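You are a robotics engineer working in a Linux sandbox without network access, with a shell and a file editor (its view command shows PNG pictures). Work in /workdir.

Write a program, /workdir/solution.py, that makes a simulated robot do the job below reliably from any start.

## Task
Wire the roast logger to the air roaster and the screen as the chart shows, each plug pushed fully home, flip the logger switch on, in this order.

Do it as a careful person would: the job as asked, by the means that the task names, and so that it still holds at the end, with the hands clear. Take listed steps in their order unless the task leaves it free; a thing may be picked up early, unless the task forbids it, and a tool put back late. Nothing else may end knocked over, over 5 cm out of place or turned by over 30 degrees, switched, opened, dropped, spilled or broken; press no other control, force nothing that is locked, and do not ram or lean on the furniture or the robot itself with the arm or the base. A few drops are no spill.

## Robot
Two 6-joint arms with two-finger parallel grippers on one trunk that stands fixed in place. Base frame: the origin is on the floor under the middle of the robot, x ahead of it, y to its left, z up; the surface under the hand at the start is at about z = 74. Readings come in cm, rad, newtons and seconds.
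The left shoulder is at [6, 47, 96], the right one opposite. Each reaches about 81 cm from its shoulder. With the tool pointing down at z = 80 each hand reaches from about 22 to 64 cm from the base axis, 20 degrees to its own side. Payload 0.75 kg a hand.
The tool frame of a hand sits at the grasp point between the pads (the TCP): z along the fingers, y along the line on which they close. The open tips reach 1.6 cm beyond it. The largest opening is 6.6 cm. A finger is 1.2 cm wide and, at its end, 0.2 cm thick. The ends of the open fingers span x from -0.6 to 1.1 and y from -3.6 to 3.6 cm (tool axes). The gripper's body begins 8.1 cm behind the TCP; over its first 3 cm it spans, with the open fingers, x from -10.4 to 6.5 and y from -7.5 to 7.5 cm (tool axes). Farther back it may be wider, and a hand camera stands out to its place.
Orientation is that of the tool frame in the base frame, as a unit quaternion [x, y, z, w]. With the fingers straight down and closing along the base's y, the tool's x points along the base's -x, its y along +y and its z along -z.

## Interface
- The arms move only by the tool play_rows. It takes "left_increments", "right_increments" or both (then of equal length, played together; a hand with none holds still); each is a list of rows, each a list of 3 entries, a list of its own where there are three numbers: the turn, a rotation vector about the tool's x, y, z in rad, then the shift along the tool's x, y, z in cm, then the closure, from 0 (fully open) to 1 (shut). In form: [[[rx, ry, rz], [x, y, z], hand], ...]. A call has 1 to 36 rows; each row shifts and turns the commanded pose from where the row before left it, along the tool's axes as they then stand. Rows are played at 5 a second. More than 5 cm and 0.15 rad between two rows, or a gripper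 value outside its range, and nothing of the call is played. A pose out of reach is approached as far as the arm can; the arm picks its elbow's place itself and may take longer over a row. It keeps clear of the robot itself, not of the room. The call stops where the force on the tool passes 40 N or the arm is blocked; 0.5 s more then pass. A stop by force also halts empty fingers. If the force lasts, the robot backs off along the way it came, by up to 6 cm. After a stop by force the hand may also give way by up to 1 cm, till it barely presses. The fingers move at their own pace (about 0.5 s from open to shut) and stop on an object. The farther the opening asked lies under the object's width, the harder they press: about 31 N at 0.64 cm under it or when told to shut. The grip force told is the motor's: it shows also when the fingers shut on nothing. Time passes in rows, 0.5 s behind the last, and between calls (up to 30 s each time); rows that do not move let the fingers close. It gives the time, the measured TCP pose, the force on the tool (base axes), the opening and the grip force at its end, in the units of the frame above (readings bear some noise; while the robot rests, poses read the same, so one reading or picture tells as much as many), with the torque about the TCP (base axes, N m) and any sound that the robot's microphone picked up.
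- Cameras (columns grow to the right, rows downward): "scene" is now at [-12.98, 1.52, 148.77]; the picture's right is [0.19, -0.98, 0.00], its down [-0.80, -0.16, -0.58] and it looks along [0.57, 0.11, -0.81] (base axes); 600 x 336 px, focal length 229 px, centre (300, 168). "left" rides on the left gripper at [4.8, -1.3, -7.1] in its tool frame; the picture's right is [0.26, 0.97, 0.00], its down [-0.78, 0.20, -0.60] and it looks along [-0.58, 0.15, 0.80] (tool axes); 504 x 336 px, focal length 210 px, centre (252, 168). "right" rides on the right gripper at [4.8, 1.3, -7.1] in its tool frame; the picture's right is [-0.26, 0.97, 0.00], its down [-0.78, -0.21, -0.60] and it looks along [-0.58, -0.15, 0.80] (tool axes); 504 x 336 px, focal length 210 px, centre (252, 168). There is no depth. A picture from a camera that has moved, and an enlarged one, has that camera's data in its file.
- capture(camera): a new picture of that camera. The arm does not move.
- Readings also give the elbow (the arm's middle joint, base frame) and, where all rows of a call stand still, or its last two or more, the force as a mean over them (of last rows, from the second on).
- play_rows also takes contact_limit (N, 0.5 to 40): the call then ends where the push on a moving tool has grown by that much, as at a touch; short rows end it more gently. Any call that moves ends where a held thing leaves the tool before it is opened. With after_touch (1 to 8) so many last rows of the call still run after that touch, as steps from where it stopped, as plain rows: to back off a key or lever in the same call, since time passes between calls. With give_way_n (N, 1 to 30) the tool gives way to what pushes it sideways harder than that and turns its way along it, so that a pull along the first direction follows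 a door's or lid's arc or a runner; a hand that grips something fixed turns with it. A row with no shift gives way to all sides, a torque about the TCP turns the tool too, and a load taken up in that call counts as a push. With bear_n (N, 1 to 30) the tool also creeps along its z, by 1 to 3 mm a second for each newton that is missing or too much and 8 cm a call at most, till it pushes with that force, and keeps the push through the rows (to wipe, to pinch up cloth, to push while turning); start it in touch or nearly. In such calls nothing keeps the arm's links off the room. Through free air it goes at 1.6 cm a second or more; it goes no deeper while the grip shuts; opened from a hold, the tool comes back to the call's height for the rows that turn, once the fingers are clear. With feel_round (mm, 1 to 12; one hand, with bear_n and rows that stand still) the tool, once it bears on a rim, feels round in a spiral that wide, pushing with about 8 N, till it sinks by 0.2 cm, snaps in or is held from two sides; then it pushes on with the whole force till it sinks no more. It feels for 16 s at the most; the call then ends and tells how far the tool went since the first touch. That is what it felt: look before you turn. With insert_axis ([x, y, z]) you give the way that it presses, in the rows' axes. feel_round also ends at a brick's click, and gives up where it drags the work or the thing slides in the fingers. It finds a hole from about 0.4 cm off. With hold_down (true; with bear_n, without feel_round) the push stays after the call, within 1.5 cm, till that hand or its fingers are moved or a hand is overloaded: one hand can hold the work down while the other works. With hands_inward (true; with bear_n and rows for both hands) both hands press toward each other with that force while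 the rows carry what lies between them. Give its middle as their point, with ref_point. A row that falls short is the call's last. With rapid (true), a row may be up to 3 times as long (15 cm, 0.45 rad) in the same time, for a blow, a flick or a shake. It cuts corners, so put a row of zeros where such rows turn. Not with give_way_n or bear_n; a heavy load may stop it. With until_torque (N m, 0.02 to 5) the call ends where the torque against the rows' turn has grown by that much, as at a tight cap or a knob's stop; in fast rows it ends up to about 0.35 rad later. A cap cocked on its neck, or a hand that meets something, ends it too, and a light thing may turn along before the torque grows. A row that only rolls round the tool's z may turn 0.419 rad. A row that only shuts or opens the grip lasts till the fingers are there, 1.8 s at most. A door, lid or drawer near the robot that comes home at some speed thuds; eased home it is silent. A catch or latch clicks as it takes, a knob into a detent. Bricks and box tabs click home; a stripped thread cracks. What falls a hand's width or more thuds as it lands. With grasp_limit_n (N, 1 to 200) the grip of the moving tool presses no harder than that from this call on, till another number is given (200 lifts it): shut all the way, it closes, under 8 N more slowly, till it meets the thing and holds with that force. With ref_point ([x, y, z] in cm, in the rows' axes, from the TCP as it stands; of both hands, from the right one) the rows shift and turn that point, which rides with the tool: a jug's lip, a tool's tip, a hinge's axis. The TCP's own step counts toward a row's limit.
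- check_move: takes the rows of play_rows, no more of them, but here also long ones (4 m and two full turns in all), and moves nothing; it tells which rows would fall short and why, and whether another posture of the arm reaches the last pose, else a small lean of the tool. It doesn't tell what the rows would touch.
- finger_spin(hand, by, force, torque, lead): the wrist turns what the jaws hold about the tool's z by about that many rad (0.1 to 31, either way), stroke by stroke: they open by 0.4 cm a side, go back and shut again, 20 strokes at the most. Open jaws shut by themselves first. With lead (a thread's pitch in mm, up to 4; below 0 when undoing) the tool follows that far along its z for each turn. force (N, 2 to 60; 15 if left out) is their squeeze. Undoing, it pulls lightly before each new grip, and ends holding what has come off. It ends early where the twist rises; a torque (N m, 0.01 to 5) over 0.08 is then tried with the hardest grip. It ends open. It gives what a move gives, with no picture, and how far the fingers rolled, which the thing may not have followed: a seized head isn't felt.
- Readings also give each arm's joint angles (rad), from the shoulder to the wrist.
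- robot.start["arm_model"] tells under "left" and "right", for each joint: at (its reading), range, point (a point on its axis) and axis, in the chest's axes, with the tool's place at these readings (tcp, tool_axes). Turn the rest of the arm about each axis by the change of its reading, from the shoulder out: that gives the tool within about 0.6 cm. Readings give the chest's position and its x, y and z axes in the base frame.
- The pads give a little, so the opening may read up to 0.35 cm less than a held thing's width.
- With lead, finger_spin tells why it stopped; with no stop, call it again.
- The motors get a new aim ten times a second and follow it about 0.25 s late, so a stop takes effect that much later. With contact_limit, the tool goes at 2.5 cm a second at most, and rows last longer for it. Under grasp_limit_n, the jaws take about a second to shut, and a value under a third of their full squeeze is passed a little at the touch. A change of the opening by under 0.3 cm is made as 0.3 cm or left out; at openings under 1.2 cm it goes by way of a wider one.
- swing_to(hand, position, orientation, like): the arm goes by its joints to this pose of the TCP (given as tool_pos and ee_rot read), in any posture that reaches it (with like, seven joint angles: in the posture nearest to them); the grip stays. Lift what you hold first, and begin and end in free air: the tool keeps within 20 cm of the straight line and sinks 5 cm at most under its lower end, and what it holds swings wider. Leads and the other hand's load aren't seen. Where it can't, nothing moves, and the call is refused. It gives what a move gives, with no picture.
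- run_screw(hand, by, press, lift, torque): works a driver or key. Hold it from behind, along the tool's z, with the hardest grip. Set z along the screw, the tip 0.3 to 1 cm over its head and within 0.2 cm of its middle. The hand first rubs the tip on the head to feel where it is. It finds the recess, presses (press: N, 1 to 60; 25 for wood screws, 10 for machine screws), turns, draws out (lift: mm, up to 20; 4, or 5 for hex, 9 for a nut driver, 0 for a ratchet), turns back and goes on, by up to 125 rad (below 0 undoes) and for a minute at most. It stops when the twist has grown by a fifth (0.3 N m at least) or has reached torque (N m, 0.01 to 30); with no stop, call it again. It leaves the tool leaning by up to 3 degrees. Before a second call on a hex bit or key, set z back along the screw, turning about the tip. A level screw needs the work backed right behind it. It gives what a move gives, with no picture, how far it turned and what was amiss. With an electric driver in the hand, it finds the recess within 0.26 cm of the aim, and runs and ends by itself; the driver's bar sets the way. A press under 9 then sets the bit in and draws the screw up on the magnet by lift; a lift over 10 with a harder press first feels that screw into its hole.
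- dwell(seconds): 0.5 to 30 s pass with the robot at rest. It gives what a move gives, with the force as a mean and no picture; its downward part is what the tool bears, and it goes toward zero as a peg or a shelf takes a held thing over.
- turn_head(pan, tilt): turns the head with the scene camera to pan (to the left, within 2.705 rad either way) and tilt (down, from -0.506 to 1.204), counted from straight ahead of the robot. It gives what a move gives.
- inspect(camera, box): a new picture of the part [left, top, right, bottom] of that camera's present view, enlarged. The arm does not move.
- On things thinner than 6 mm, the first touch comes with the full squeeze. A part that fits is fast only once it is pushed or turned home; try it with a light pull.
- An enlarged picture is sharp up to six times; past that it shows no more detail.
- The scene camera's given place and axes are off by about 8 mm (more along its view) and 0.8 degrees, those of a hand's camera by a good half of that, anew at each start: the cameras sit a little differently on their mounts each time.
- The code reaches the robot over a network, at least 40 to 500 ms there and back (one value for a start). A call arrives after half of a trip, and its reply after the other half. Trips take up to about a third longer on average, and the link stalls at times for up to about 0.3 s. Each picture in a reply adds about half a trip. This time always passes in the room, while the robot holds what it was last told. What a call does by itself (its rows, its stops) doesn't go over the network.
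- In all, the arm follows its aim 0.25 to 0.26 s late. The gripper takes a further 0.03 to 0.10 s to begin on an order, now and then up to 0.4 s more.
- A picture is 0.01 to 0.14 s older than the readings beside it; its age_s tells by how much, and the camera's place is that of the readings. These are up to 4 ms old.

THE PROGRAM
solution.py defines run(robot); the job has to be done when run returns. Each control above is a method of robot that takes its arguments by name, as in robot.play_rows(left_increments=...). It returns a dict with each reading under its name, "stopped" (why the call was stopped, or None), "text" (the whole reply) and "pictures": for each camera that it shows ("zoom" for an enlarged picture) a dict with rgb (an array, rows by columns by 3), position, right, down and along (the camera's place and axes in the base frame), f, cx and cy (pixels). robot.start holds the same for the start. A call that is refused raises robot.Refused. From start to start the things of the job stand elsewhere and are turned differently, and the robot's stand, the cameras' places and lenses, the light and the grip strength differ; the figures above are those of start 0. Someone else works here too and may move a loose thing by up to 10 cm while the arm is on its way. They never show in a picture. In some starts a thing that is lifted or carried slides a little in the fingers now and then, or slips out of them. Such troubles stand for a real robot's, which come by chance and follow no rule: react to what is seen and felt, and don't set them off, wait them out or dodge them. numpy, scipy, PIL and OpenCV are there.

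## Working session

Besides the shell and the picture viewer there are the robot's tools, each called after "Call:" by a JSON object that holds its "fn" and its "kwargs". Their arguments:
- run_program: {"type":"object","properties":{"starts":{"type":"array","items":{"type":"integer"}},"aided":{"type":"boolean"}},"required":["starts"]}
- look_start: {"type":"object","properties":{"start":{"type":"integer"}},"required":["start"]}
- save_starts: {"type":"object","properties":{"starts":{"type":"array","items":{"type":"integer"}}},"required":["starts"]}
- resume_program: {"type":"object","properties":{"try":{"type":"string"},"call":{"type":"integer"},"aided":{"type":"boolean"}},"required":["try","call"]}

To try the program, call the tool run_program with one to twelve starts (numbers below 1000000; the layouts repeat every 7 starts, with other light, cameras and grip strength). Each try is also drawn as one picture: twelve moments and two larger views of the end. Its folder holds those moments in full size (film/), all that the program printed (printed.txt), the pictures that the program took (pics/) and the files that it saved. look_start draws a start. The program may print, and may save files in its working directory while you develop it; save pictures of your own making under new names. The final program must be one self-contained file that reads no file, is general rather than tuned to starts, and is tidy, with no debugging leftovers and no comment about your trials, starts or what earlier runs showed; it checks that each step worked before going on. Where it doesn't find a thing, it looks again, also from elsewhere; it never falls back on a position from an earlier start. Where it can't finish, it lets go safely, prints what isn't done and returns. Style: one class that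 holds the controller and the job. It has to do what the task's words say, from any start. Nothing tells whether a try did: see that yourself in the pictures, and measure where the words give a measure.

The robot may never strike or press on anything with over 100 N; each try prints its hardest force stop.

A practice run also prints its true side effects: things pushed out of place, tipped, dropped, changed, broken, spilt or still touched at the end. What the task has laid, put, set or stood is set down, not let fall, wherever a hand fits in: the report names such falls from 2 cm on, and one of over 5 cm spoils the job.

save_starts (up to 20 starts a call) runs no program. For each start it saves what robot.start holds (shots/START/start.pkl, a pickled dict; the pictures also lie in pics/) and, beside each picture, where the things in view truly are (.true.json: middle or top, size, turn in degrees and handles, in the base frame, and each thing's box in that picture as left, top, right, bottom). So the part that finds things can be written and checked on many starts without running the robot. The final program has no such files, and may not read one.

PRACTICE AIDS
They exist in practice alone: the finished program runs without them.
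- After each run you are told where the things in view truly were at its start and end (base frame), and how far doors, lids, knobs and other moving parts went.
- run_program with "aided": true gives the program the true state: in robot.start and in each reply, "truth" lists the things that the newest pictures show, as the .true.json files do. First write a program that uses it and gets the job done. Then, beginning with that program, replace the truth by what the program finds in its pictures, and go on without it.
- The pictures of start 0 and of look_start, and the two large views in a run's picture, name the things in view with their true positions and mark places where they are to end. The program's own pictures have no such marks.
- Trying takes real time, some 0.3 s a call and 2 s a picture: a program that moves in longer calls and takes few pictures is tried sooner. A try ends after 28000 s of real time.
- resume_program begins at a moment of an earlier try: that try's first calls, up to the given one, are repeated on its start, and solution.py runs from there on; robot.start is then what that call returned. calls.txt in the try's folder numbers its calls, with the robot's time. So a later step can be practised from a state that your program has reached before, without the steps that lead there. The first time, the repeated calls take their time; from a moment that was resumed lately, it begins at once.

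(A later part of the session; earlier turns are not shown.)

View /workdir/v/a.png

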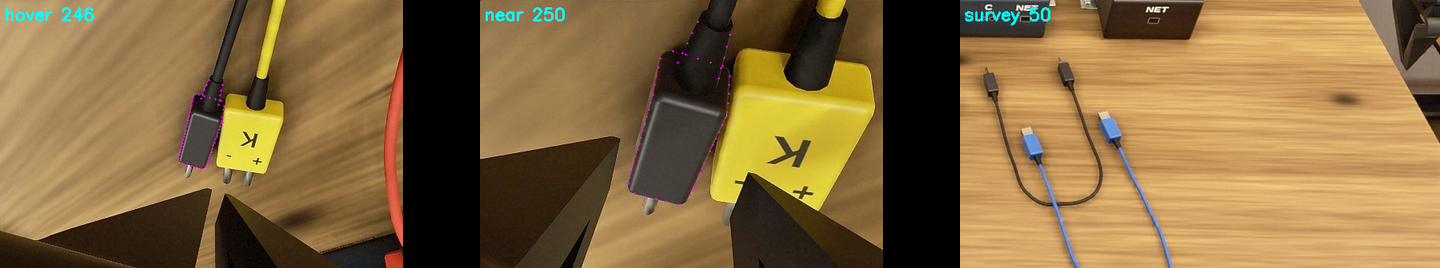

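```bash
cd /workdir && wc -l src/* && cat src/a_head.py src/b_arm.py
```

```text
   433 src/a_head.py
   262 src/b_arm.py
   410 src/c_survey.py
   179 src/d_plugs.py
   224 src/e_take.py
   162 src/f_insert.py
    43 src/g_switch.py
   152 src/h_job.py
     3 src/y_note.py
  1868 total
"""Wire the roast logger to the roaster and the screen as the chart shows, then switch it on.

Lengths are in cm and angles in rad. A pose is a 4x4 matrix. The frames of a device's front and of
a plug both have x along the way the plug goes in, y to the left and z up.
"""
from functools import cache
from itertools import product
from types import SimpleNamespace as Record

import cv2
import numpy as np
from scipy import ndimage
from scipy.optimize import linear_sum_assignment
from scipy.spatial.transform import Rotation
from scipy.stats import theilslopes

HANDS = ("left", "right")
SIDE = {"left": 1.0, "right": -1.0}
JOINTS = [0, 1, 3, 4, 5, 6]
TABLE_Z = 74.0
STIFFNESS = np.array([7800, 21000, 24000, 4300, 8000, 3000])  # of the joints, in N cm per rad
SLACK = np.array([4.5, 12, 6.5, 0.5, 2.5, 4]) / 1000  # how far friction lets each joint trail its aim
FULL_OPENING = 6.6
LEAN = np.radians(24)
FINGERTIP = (0.256, 0.0, 1.6)  # the middle of the fingers' ends, in the tool frame

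# The equipment: sockets stand in a row, each under its label.
SOCKET_HEIGHT = 4.2
CASE_HEIGHT = 10.2
ROCKER_HEIGHT = 9.1
SOCKET_PITCH = 5.0
LABEL_RISE = 2.2
HOLES = {"pair": [(0.56, 0.27), (-0.56, 0.31)], "jack": [(0.0, 0.25)], "net": [(0.0, None)]}
LEADS = {"green": "pair", "yellow": "pair", "red": "pair", "black": "jack", "blue": "net"}
# A plug's frame lies in the middle of its body's front. Behind the body comes a black sleeve.
PLUGS = {"pair": Record(body=(3.2, 2.5, 1.3), nose=(1.5, 1.55, 0.45), gloss=[0.05], cord=48),
         "jack": Record(body=(3.0, 1.4, 1.4), nose=(1.4, 0.35, 0.35), gloss=[0.28, 0.05], cord=35),
         "net": Record(body=(2.8, 1.6, 1.4), nose=(1.3, 1.2, 0.85), gloss=[0.05], cord=40)}
ROUNDING = 0.2
SLEEVE = Record(length=1.25, wide=0.415, narrow=0.265)
HUES = {"red": 3, "yellow": 27, "green": 60, "blue": 108}
ROCKING = np.array([(0, 0), (0, 1), (0, -1), (1, -1), (1, 1), (-1, 1), (-1, -1), (0, 0)])  # to the left and up
FORWARD = (0.0, 0.35, -0.35)  # the yaws at which a plug is laid down
FRONT_SCALE = 40  # pixels per cm in straightened pictures of a front


class Trouble(Exception):
    """A step did not work."""


# ---------------------------------------------------------------------------------- geometry

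def pose(position=(0, 0, 0), turn=(0, 0, 0)):
    """Pose from a position and a rotation vector."""
    matrix = np.eye(4)
    matrix[:3, :3] = cv2.Rodrigues(np.array(turn, float))[0]
    matrix[:3, 3] = position
    return matrix


def level(position, yaw=0.0):
    return pose(position, (0, 0, yaw))


def inverse(matrix):
    return np.linalg.inv(matrix)


def place(matrix, points):
    return np.asarray(points, float) @ matrix[:3, :3].T + matrix[:3, 3]


def turn_of(matrix):
    return Rotation.from_matrix(matrix[:3, :3]).as_rotvec()


def yaw_of(matrix):
    return np.arctan2(matrix[1, 0], matrix[0, 0])


def wrap(angle):
    return (angle + np.pi) % (2 * np.pi) - np.pi


def shifted(matrix, shift):
    return pose(shift) @ matrix


def pointing(position, yaw=0.0, lean=0.0):
    """Tool pose with the fingers down, leaning forward by lean in the direction yaw."""
    return level(position, yaw) @ pose(turn=(0, np.pi - lean, 0))


def fuse(mean, cov, residual, active=None, rounds=4):
    """Robust iterated Kalman update; residual(x) is in units of its own standard deviation."""
    x = mean.copy()
    for k in range(rounds):
        r = residual(x)
        slope = np.zeros((len(r), len(x)))
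        for i in range(len(x)) if active is None else active:
            probe = x.copy()
            probe[i] += 1e-5
            slope[:, i] = (residual(probe) - r) / 1e-5
        spread = 1 + (r / 2) ** 2 if k else np.ones(len(r))
        gain = np.linalg.solve(slope @ cov @ slope.T + np.diag(spread), slope @ cov).T
        x = mean + gain @ (slope @ (x - mean) - r)
    after = cov - gain @ slope @ cov
    return x, (after + after.T) / 2


# ---------------------------------------------------------------------------------- pictures

def project(view, points, camera=None):
    """Pixel coordinates of points; pixel centres lie at whole numbers."""
    camera = view.camera if camera is None else camera
    local = (np.asarray(points, float) - camera[:3, 3]) @ camera[:3, :3]
    return local[..., :2] / np.maximum(local[..., 2:], 0.3) * view.f + view.centre


def on_plane(view, pixel, plane):
    """Where a pixel's ray meets the z = 0 plane of a pose."""
    camera = inverse(plane) @ view.camera
    ray = camera[:3, :3] @ np.append((np.asarray(pixel) - view.centre) / view.f, 1)
    return place(plane, camera[:3, 3] - ray * camera[2, 3] / ray[2])


def straighten(view, image, corner, across, down, size, scale, border=cv2.BORDER_REPLICATE):
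    """Resample a picture on a plane: size in cm from the corner, scale in pixels per cm."""
    across, down = np.asarray(across) / scale, np.asarray(down) / scale
    first = np.asarray(corner) + (across + down) / 2 - view.camera[:3, 3]
    lens = np.array([[view.f, 0, view.centre[0]], [0, view.f, view.centre[1]], [0, 0, 1]])
    warp = lens @ view.camera[:3, :3].T @ np.column_stack([across, down, first])
    shape = int(round(size[0] * scale)), int(round(size[1] * scale))
    return cv2.warpPerspective(image, warp, shape, borderMode=border,
                               flags=cv2.INTER_LINEAR | cv2.WARP_INVERSE_MAP)


def front_picture(view, image, front, left, top, size, scale=FRONT_SCALE):
    """A device's front as seen square on, from the corner (left, top) of its own frame."""
    return straighten(view, image, place(front, (0, left, top)), -front[:3, 1], -front[:3, 2], size, scale)


def blur(image, sigma):
    return cv2.GaussianBlur(image.astype(np.float32), (0, 0), sigma)


def disc(diameter):
    size = int(diameter) // 2 * 2 + 1
    return cv2.getStructuringElement(cv2.MORPH_ELLIPSE, (size, size))


def opened(mask, diameter):
    return cv2.morphologyEx(mask.astype(np.uint8), cv2.MORPH_OPEN, disc(diameter))


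def blobs(mask, least=1):
    """Connected parts of a mask, the largest first."""
    count, labels, stats, centres = cv2.connectedComponentsWithStats(mask.astype(np.uint8))
    found = [Record(mask=labels == i, box=stats[i, :4], area=stats[i, 4], centre=centres[i])
             for i in range(1, count) if stats[i, 4] >= least]
    return sorted(found, key=lambda blob: -blob.area)


def peak(scores):
    """Column, row and height of the highest score, to a fraction of a pixel."""
    row, column = np.unravel_index(scores.argmax(), scores.shape)
    if not (0 < column < scores.shape[1] - 1 and 0 < row < scores.shape[0] - 1):
        return column, row, -1.0
    (a, b, c), (d, _, e) = scores[row, column - 1:column + 2], scores[row - 1:row + 2, column]
    return column + (a - c) / (2 * (a - 2 * b + c) - 1e-9), row + (d - e) / (2 * (d - 2 * b + e) - 1e-9), b


def similarity(image, template):
    return cv2.matchTemplate(image.astype(np.float32), template.astype(np.float32), cv2.TM_CCOEFF_NORMED)


def whiteness(rgb):
    return rgb.min(axis=2).astype(np.float32)


def hsv(rgb):
    hue, saturation, value = np.moveaxis(cv2.cvtColor(rgb, cv2.COLOR_RGB2HSV).astype(np.float32), 2, 0)
    return hue, saturation / 255, value


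def colour_masks(rgb):
    """For each lead's colour, a mask of the pixels that show it; what may be a shadow counts as half black."""
    hue, saturation, value = channels = hsv(rgb)
    wooden = (np.abs(hue - 17) < 7) & (saturation > 0.3) & (value > 0.6 * np.percentile(value, 80))
    wood_hue, wood_saturation, wood_value = (np.median(channel[wooden]) if wooden.any() else 0 for channel in channels)
    matt = (value < 0.7 * wood_value) & (saturation < 0.42)
    glossy = (value < 0.9 * wood_value) & (saturation < 0.45 * wood_saturation)
    masks = {"black": np.maximum(0.7 * (value < 0.4 * wood_value), matt | glossy)}
    for colour, width, pale, dark in (("red", 6, 0.42, 70), ("yellow", 7, 0.28, 70), ("green", 20, 0.24, 35), ("blue", 14, 0.3, 55)):
        masks[colour] = (np.abs((hue - HUES[colour] + 90) % 180 - 90) <= width) & (saturation > pale) & (value > dark)
    masks["yellow"] &= hue >= wood_hue + np.where(saturation > 0.9 * wood_saturation, 3.5, 5.5)
    return masks


def other_cords(view, colour):
    """Mask of the coloured cords and plugs that may hide a plug of this colour."""
    return np.any([opened(mask, 2) for shade, mask in view.masks.items() if shade not in (colour, "black")], axis=0)


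def socket_template(holes, dark, size, scale):
    """Drawing of some holes, given as (offset to the left, radius); on a dark front they have a rim."""
    width, height = int(size[0] * scale), int(size[1] * scale)
    across, down = np.meshgrid((np.arange(4 * width) - 2 * width + 0.5) / (4 * scale),
                               (np.arange(4 * height) - 2 * height + 0.5) / (4 * scale))
    outside = np.min([np.hypot(across + left, down) - radius if radius else
                      np.maximum(np.abs(across) - 0.64, np.abs(down) - 0.475) for left, radius in holes], axis=0)
    drawing = np.select([outside < 0, outside < 0.06], [0.0, 1.0], 0.15 if dark else 1.0)
    return cv2.resize(drawing.astype(np.float32), (width, height), interpolation=cv2.INTER_AREA)


def word_shape(ink):
    """A word cut out and scaled to a common size, with its ratio of width to height."""
    mask = ink > 0.5 * np.percentile(ink, 99.5)
    rows, columns = np.nonzero(mask.any(axis=1))[0], np.nonzero(mask.any(axis=0))[0]
    cut = ink[rows[0]:rows[-1] + 1, columns[0]:columns[-1] + 1]
    picture = blur(cv2.resize(cut, (96, 24), interpolation=cv2.INTER_AREA), 1.0)
    return Record(picture=picture, ratio=cut.shape[1] / cut.shape[0])


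def word_likeness(a, b):
    return float(similarity(a.picture, b.picture)[0, 0]) - 0.5 * abs(np.log(a.ratio / b.ratio))


def find_edges(image, points, normals, reach, least):
    """For each point, the step up in the image along its normal: the pixel, and whether there is one.

    In an image of several channels, any change counts as a step."""
    steps = np.arange(-reach - 2, reach + 2.01, 0.25)
    path = points[:, None] + steps[None, :, None] * normals[:, None]
    profiles = [ndimage.map_coordinates(channel, [path[..., 1], path[..., 0]], order=1, mode="nearest")
                for channel in np.moveaxis(np.atleast_3d(image), 2, 0)]
    rises = 4 * ndimage.gaussian_filter1d(profiles, 4, axis=2, order=1, mode="nearest")
    rise = rises[0] if image.ndim == 2 else np.linalg.norm(rises, axis=0)
    best = (rise * np.exp(-0.5 * (steps / reach) ** 2)).argmax(axis=1)
    inside = ((points > 2) & (points < np.array(image.shape[1::-1]) - 3)).all(axis=1)
    return points + steps[best, None] * normals, inside & (rise[np.arange(len(best)), best] > least)


def centre_edges(rgb, points, normals):
    """Move points that lie near edges to where the colour is half way from one side's to the other's."""
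    steps = np.arange(-2.5, 2.51, 0.25)
    for _ in range(2):
        path = (points[:, None] + steps[None, :, None] * normals[:, None]).astype(np.float32)
        profile = cv2.remap(rgb.astype(np.float32), path[..., 0], path[..., 1], cv2.INTER_LINEAR)
        change = profile[:, -4:].mean(axis=1) - profile[:, :4].mean(axis=1)
        rise = np.clip(np.einsum("nkc,nc->nk", np.gradient(profile, axis=1), change), 0, None) ** 2 + 1e-6
        points = points + np.clip(rise @ steps / rise.sum(axis=1), -1, 1)[:, None] * normals
    return points


def finger_outline(side, opening):
    """Corners of a finger's outline in the tool frame: front edge, tip, rear edge."""
    corners = np.array([[-1.171, 0.222, -1.4], [-0.235, 0, 1.6], [0.748, 0, 1.6],
                        [0.748, 0.154, 1.6], [1.174, 0.954, -0.4]])
    return (corners + (0, opening / 2, 0)) * (1, side, 1)


def finger_hull(side, opening):
    """Points in the tool frame that span a finger."""
    corners = [(x, y, 1.6) for x in (-0.235, 0.748) for y in (0, 0.154)]
    corners += [(x, y, -5.4) for x in (-2.42, 2.24) for y in (0.5, 3.0)]
    return (np.array(corners) + (0, opening / 2, 0)) * (1, side, 1)


@cache
def gripper_hull():
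    """Points in the tool frame that span the half open fingers, their rail, the bracket and the camera."""
    rest = [(x, side * y, z) for side in (-1, 1)
            for x, y, z in ((-2.5, 7.5, -8.1), (3.0, 7.5, -8.1), (-10.4, 2.0, -10.6), (6.5, 3.5, -7.1))]
    fingers = np.array([finger_hull(side, 3.5) for side in (-1, 1)])
    return np.vstack([*np.linspace(fingers[:, :4], fingers[:, 4:], 8).reshape(-1, 3), *rest])


def paint_hull(mask, pixels, value=1):
    corners = cv2.convexHull(np.clip(pixels, -3000, 3000).astype(np.float32))
    cv2.fillConvexPoly(mask, np.round(corners * 16).astype(np.int32), value, shift=4)


def covers(corners, pixels):
    """Which pixels lie within the hull of some corners."""
    hull = cv2.convexHull(corners.astype(np.float32))
    return np.array([cv2.pointPolygonTest(hull, (float(u), float(v)), False) >= 0 for u, v in pixels])


def tint(rgb, colour, on_wood):
    """A picture in which a plug of this colour is higher than the wood, by about 0.4.

    Black may look lighter or darker than other backgrounds, so there all three channels are kept."""
    if colour == "black" and not on_wood:
        return 0.7 * np.log(blur(rgb, 0.9) + 12)
    red, green, blue = np.moveaxis(blur(rgb, 0.6), 2, 0)
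    if colour == "black":
        return -0.5 * np.log(np.maximum(2 * red - blue, 0) + 50)
    more, less, whole = {"green": (green, red, green + red), "blue": (blue, red, blue + red),
                         "red": (red, green, green + red), "yellow": (green, blue, red)}[colour]
    return (more - less) / (whole + 20)


def box_corners(first, size):
    """Corners of a box that lies round the x axis, from first on."""
    return np.array(list(product((0, 1), (-0.5, 0.5), (-0.5, 0.5)))) * size + (first, 0, 0)


def cone_points(first, last, first_radius, last_radius):
    turns = np.linspace(0, 2 * np.pi, 12, endpoint=False)
    return np.array([(x, radius * np.cos(turn), radius * np.sin(turn))
                     for x, radius in ((first, first_radius), (last, last_radius)) for turn in turns])


def plug_parts(shape):
    """Points that span a plug's body, its sleeve and the beginning of its cord."""
    rear = -shape.body[0]
    return (box_corners(rear, shape.body), cone_points(rear, rear - SLEEVE.length, SLEEVE.wide, SLEEVE.narrow),
            cone_points(rear, rear - 4, SLEEVE.wide + 0.08, 0.5))


def grazing(eye, point, along, radius, gloss):
    """The two normals at which a round edge ends in the sight of an eye; a glossy one ends earlier,
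    where it begins to mirror what lies behind it."""
    sight = (eye - point) - along * ((eye - point) @ along)
    distance = np.linalg.norm(sight)
    facing = min(1.0, (radius + gloss * np.linalg.norm(eye - point)) / distance)
< truncated lines 339-415 >
..., lean, turn=0.0):
    """The tool's pose in the frame of a plug that it holds by the sides, its fingertips just off the table."""
    length, _, height = shape_of(plug).body
    return pointing((0.3 * np.cos(turn) - length / 2, 0, 0.35 - height / 2), turn, lean) @ inverse(pose(FINGERTIP))


def pinch_behind(plug, lean, turn):
    """The tool's pose in the frame of a plug whose cord it pinches just behind the sleeve."""
    length, _, height = shape_of(plug).body
    return pointing((-length - 2.1, 0, 0.15 - height / 2), turn, lean) @ inverse(pose(FINGERTIP))


def cord_between(first, second, length):
    """Points in plan along a slack cord and the plugs at its ends."""
    fronts, tails = (np.array([place(end, (x, 0, 0))[:2] for end in (first, second)]) for x in (0, -4.3))
    span = np.linalg.norm(tails[0] - tails[1])
    slack = 0.14 * np.sqrt(max(0.0, length ** 2 - span ** 2))
    bends = tails + slack * (tails - fronts) + 0.27 * span / length * (tails[::-1] - tails)
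    t = np.linspace(0, 1, 40)[:, None]
    cord = (1 - t) ** 3 * tails[0] + 3 * t * (1 - t) * ((1 - t) * bends[0] + t * bends[1]) + t ** 3 * tails[1]
    return np.vstack([(fronts[0] + tails[0]) / 2, cord, (fronts[1] + tails[1]) / 2])


def distinct(plugs):
    """The best of each group of sightings of one plug, in the order of their scores."""
    kept = []
    for plug in sorted(plugs, key=lambda plug: -plug.score):
        if all(apart(plug, other) > 1.3 for other in kept):
            kept.append(plug)
    return kept

class Wiring:
    """The controller and the job."""

    def __init__(self, robot):
        self.robot = robot
        self.now = robot.start
        self.model = {hand: self.arm_model(hand) for hand in HANDS}
        self.lens = {name: (picture["f"], picture["rgb"].shape[1::-1])
                     for name, picture in robot.start["pictures"].items()}
        self.mount = {hand: inverse(self.read_pose(hand)) @ self.camera_of(robot.start["pictures"][hand])
                      for hand in HANDS}
        self.aim = {hand: self.read_pose(hand) for hand in HANDS}
        self.trail = {hand: np.zeros(6) for hand in HANDS}
        self.closure = {hand: 0.0 for hand in HANDS}
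        self.parked = set()
        self.heard = ""
        self.held = None
        self.switched_on = False
        self.scene_camera = None
        self.scene_error = np.eye(4)
        self.fronts = []
        self.sockets = []
        self.doubted = []  # sightings of plugs that a closer look did not bear out
        self.seen_close = []  # what that look showed instead

        # What is learnt from the pictures: for each arm the errors of its joints and of its camera's
        # mount, then the table's height, then for each front its x, y, yaw and its labels' offset.
        arm = [0.02, 0.02, 0.02, 0.05, 0.045, 0.05, 0.35, 0.35, 0.65, 0.007, 0.007, 0.007]
        self.belief = np.r_[np.zeros(24), TABLE_Z]
        self.doubt = np.diag(np.r_[arm, arm, 0.3] ** 2)

    def ask(self, control, **arguments):
        """Call one of the robot's controls, and keep what it heard meanwhile."""
        reply = getattr(self.robot, control)(**arguments)
        self.heard += reply.get("heard", "")
        return reply

    # ------------------------------------------------------------------------------ kinematics

    def arm_model(self, hand):
        given = self.now["arm_model"][hand]
        chest = np.array(self.now["chest position"])
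        axes = np.array(given["axis"])[JOINTS]
        tool = pose(given["tcp"] + chest, Rotation.from_matrix(np.transpose(given["tool_axes"])).as_rotvec())
        return Record(at=np.array(given["at"])[JOINTS], limits=np.array(given["range"])[JOINTS], tool=tool,
                      axes=axes / np.linalg.norm(axes, axis=1)[:, None],
                      points=np.array(given["point"])[JOINTS] + chest)

    def forward(self, hand, joints):
        """The tool's pose at these joint angles, and its Jacobian."""
        model = self.model[hand]
        chain, axes, points = np.eye(4), [], []
        for axis, point, angle in zip(model.axes, model.points, joints - model.at):
            axes.append(chain[:3, :3] @ axis)
            points.append(place(chain, point))
            link = pose(turn=axis * angle)
            link[:3, 3] = point - link[:3, :3] @ point
            chain = chain @ link
        tool = chain @ model.tool
        return tool, np.vstack([np.cross(axes, tool[:3, 3] - points).T, np.transpose(axes)])

    def solve(self, hand, goal):
        """Joint angles that put the tool at a pose with the elbow up, or None."""
        reach = goal[:2, 3] - self.model[hand].points[0, :2]
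        bearing = -SIDE[hand] * np.arctan2(reach[1], reach[0])
        spin = wrap(bearing + SIDE[hand] * np.arctan2(-goal[0, 1], goal[1, 1]))
        joints = np.array([bearing, 0.5, 1.6, 0.0, 0.9, spin])
        weight = np.array([1, 1, 1, 20, 20, 20])
        for _ in range(40):
            tool, jacobian = self.forward(hand, joints)
            miss = weight * np.r_[goal[:3, 3] - tool[:3, 3], turn_of(goal @ inverse(tool))]
            if np.linalg.norm(miss) < 0.003:
                return joints
            slope = weight[:, None] * jacobian
            step = np.linalg.solve(slope.T @ slope + 0.05 * np.eye(6), slope.T @ miss)
            joints = joints + step / max(1, np.abs(step).max() / 0.35)
        return None

    def ease(self, hand, goal):
        """How far the arm stays from its limits and from a straight elbow or wrist; below 0 is too near."""
        joints = self.solve(hand, goal)
        if joints is None:
            return -1.0
        joints = joints - self.errors(hand)[:6]
        limits = self.model[hand].limits
        room = np.minimum(joints - limits[:, 0], limits[:, 1] - joints).min()
        return min(room - 0.03, joints[2] - 0.42, joints[4] - 0.2, 1.4 - abs(joints[3]))

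    def errors(self, hand, belief=None):
        first = 12 * HANDS.index(hand)
        return (self.belief if belief is None else belief)[first:first + 12]

    def bend(self, hand, joints, offsets):
        """What takes the tool's pose as read to its true pose."""
        return self.forward(hand, joints + offsets)[0] @ inverse(self.forward(hand, joints)[0])

    def joints(self, hand):
        return np.array(self.now[hand + "_joint angles"])[JOINTS]

    def read_pose(self, hand):
        return pose(self.now[hand + "_tool_pos"], Rotation.from_quat(self.now[hand + "_ee_rot"]).as_rotvec())

    def tool(self, hand):
        return self.bend(hand, self.joints(hand), self.errors(hand)[:6]) @ self.read_pose(hand)

    def joints_for(self, hand, goal):
        joints = self.solve(hand, goal)
        if joints is None:
            raise Trouble(f"the {hand} hand cannot reach {goal[:3, 3].round(1)}")
        return joints

    def as_read(self, hand, goal):
        """What the readings show when the tool is truly at this pose."""
        return self.bend(hand, self.joints_for(hand, goal), -self.errors(hand)[:6]) @ goal

    @property
    def table(self):
        return self.belief[24]

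    # ------------------------------------------------------------------------------ motion

    def rows_to(self, hand, start, goal, stride):
        turn = turn_of(inverse(start) @ goal)
        shift = goal[:3, 3] - start[:3, 3]
        count = int(max(1, np.ceil(np.linalg.norm(shift) / stride), np.ceil(np.linalg.norm(turn) / 0.12)))
        rows = []
        for k in range(count):
            axes = (start @ pose(turn=turn * k / count))[:3, :3]
            rows.append([(turn / count).tolist(), (axes.T @ shift / count).tolist(), self.closure[hand]])
        return rows

    def command(self, hand, aims, stride=3.5):
        """Play straight lines through poses given as the readings count them; tell if all were played."""
        rows, start = [], self.aim[hand]
        for aim in aims:
            rows += self.rows_to(hand, start, aim, stride)
            before, after = self.solve(hand, start), self.solve(hand, aim)
            if before is not None and after is not None:
                self.trail[hand] = np.clip(self.trail[hand] + after - before, -SLACK, SLACK)
            start = aim
        rows += [[[0, 0, 0], [0, 0, 0], self.closure[hand]]] * 3
        self.parked.discard(hand)
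        for first in range(0, len(rows), 36):
            self.now = self.ask("play_rows", **{hand + "_increments": rows[first:first + 36]})
            if self.now["stopped"]:
                self.aim[hand], self.trail[hand] = self.read_pose(hand), np.zeros(6)
                return False
        self.aim[hand] = start
        return True

    def travel(self, hand, *goals, stride=3.5):
        """Move through free air to a true pose, by way of those before it that are within reach."""
        way = [goal for goal in goals[:-1] if self.ease(hand, goal) > -0.15]
        aims = [self.as_read(hand, goal) for goal in way + [goals[-1]]]
        for _ in range(2):
            if not self.command(hand, aims, stride):
                self.check_hold()
                raise Trouble(f"the {hand} hand was stopped: {self.now['stopped']}")
            miss = inverse(self.aim[hand]) @ self.read_pose(hand)
            if np.linalg.norm(miss[:3, 3]) < 2.5 and np.linalg.norm(turn_of(miss)) < 0.12:
                return
            self.note("short", miss=miss[:3, 3], r=turn_of(miss))
            self.aim[hand], aims = self.read_pose(hand), aims[-1:]
        raise Trouble(f"the {hand} hand did not get where it was sent")

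    def slack_for(self, hand, change):
        """How far each joint turns for a change of the tool's pose, and the slack it has to take up first."""
        here = self.tool(hand)
        turns = self.joints_for(hand, change @ here) - self.joints_for(hand, here)
        return turns, np.clip(self.trail[hand] + 6 * turns, -SLACK, SLACK) - self.trail[hand]

    def nudge(self, hand, change, stride=1.0):
        """Move the tool from where it is by a change of pose given in the base frame."""
        turns, slack = self.slack_for(hand, change)
        aim = self.joints_for(hand, self.aim[hand])
        return self.command(hand, [self.bend(hand, aim, step) @ self.aim[hand] for step in (slack, slack + turns)], stride)

    def lag(self, hand, direction):
        """By how much the joints' aims lead them while the tool, now free, moves along a direction."""
        lead = self.joints_for(hand, self.aim[hand]) - self.joints_for(hand, self.read_pose(hand))
        return lead + self.slack_for(hand, pose(direction))[1]

    def bear(self, hand, direction, force, **options):
        """Creep along a direction of the base frame till the tool pushes with a force, then ease off."""
        def rows(shift):
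            return {hand + "_increments": [[[0, 0, 0], shift.tolist(), self.closure[hand]]] * 10}

        axis = self.tool(hand)[:3, :3].T @ direction
        self.now = self.ask("play_rows", bear_n=force, insert_axis=axis.tolist(), **rows(0 * axis), **options)
        if not self.now["stopped"]:  # only a stop sets the arm's aim back to where the tool is
            self.now = self.ask("play_rows", contact_limit=0.5, **rows(0.08 * axis))
            self.note("synced", why=str(self.now["stopped"]))
        self.aim[hand] = self.read_pose(hand)

    def press(self, hand, point, forces, lag):
        """Push with one force after another, all acting at a point.

        The soft joints give way unevenly, so a straight push needs an aim that lies beyond the tool by
        as much as the force bends each joint, and by the lag that friction and weight cause."""
        joints, start = self.joints(hand), self.read_pose(hand)
        jacobian, lever = self.forward(hand, joints)[1], point - self.tool(hand)[:3, 3]
        bends = [lag + jacobian.T @ np.r_[force, np.cross(lever, force)] / STIFFNESS for force in forces]
        self.command(hand, [self.bend(hand, joints, bend) @ start for bend in bends], 0.8)

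    def set_opening(self, hand, opening):
        self.closure[hand] = float(1 - opening / FULL_OPENING)
        self.command(hand, [])
        return self.now[hand + "_width"]

    def park(self, hand):
        """Take a hand up and out to its own side, clear of the work and of the head's view."""
        if hand in self.parked:
            return
        here, rest = self.tool(hand), pointing((28, 44 * SIDE[hand], self.table + 30))
        x, y, z = here[:3, 3]
        clear = shifted(here, (min(0.0, 40 - x), 0.15 * (rest[1, 3] - y), self.table + 16 - z))
        self.travel(hand, *[clear] * bool(z < self.table + 14), rest, stride=4.5)
        self.parked.add(hand)

    # ------------------------------------------------------------------------------ cameras

    @staticmethod
    def camera_of(picture):
        axes = np.column_stack([picture["right"], picture["down"], picture["along"]])
        return pose(picture["position"], Rotation.from_matrix(axes).as_rotvec())

    def true_camera(self, view, belief=None, play=0.0):
        """A hand camera's true pose, under a belief and with some play in the joints."""
        errors = self.errors(view.name, belief)
        bend = self.bend(view.name, view.joints, errors[:6] + play)
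        return bend @ view.given @ pose(errors[6:9], errors[9:])

    def camera_in_tool(self, hand, belief=None):
        errors = self.errors(hand, belief)
        return self.mount[hand] @ pose(errors[6:9], errors[9:])

    def look(self, name, target=None, zoom=1.0):
        """Take a picture, enlarged about a point of the room if one is given."""
        if target is None:
            picture = self.ask("capture", camera=name)["pictures"][name]
        else:
            f, size = self.lens[name]
            camera = self.scene_camera if name == "scene" else self.tool(name) @ self.camera_in_tool(name)
            half = np.round(np.array(size) / (2 * zoom))
            middle = project(Record(camera=camera, f=f, centre=np.array(size) / 2), target)
            middle = np.clip(np.round(middle), half, size - half)
            box = [int(v) for v in np.r_[middle - half, middle + half]]
            picture = self.ask("inspect", camera=name, box=box)["pictures"]["zoom"]
        view = Record(name=name, rgb=np.ascontiguousarray(picture["rgb"], np.uint8), f=picture["f"],
                      centre=np.array([picture["cx"], picture["cy"]]) - 0.5, given=self.camera_of(picture))
        view.hidden = np.zeros(view.rgb.shape[:2], np.uint8)
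        view.masks = colour_masks(view.rgb)
        if name == "scene":
            view.camera = self.scene_camera = self.scene_error @ view.given
        else:
            view.joints, view.opening = self.joints(name), self.now[name + "_width"]
            view.camera = self.true_camera(view)
            for side in (-1, 1):
                paint_hull(view.hidden, project(view, finger_hull(side, view.opening), self.camera_in_tool(name)))
        return view
```

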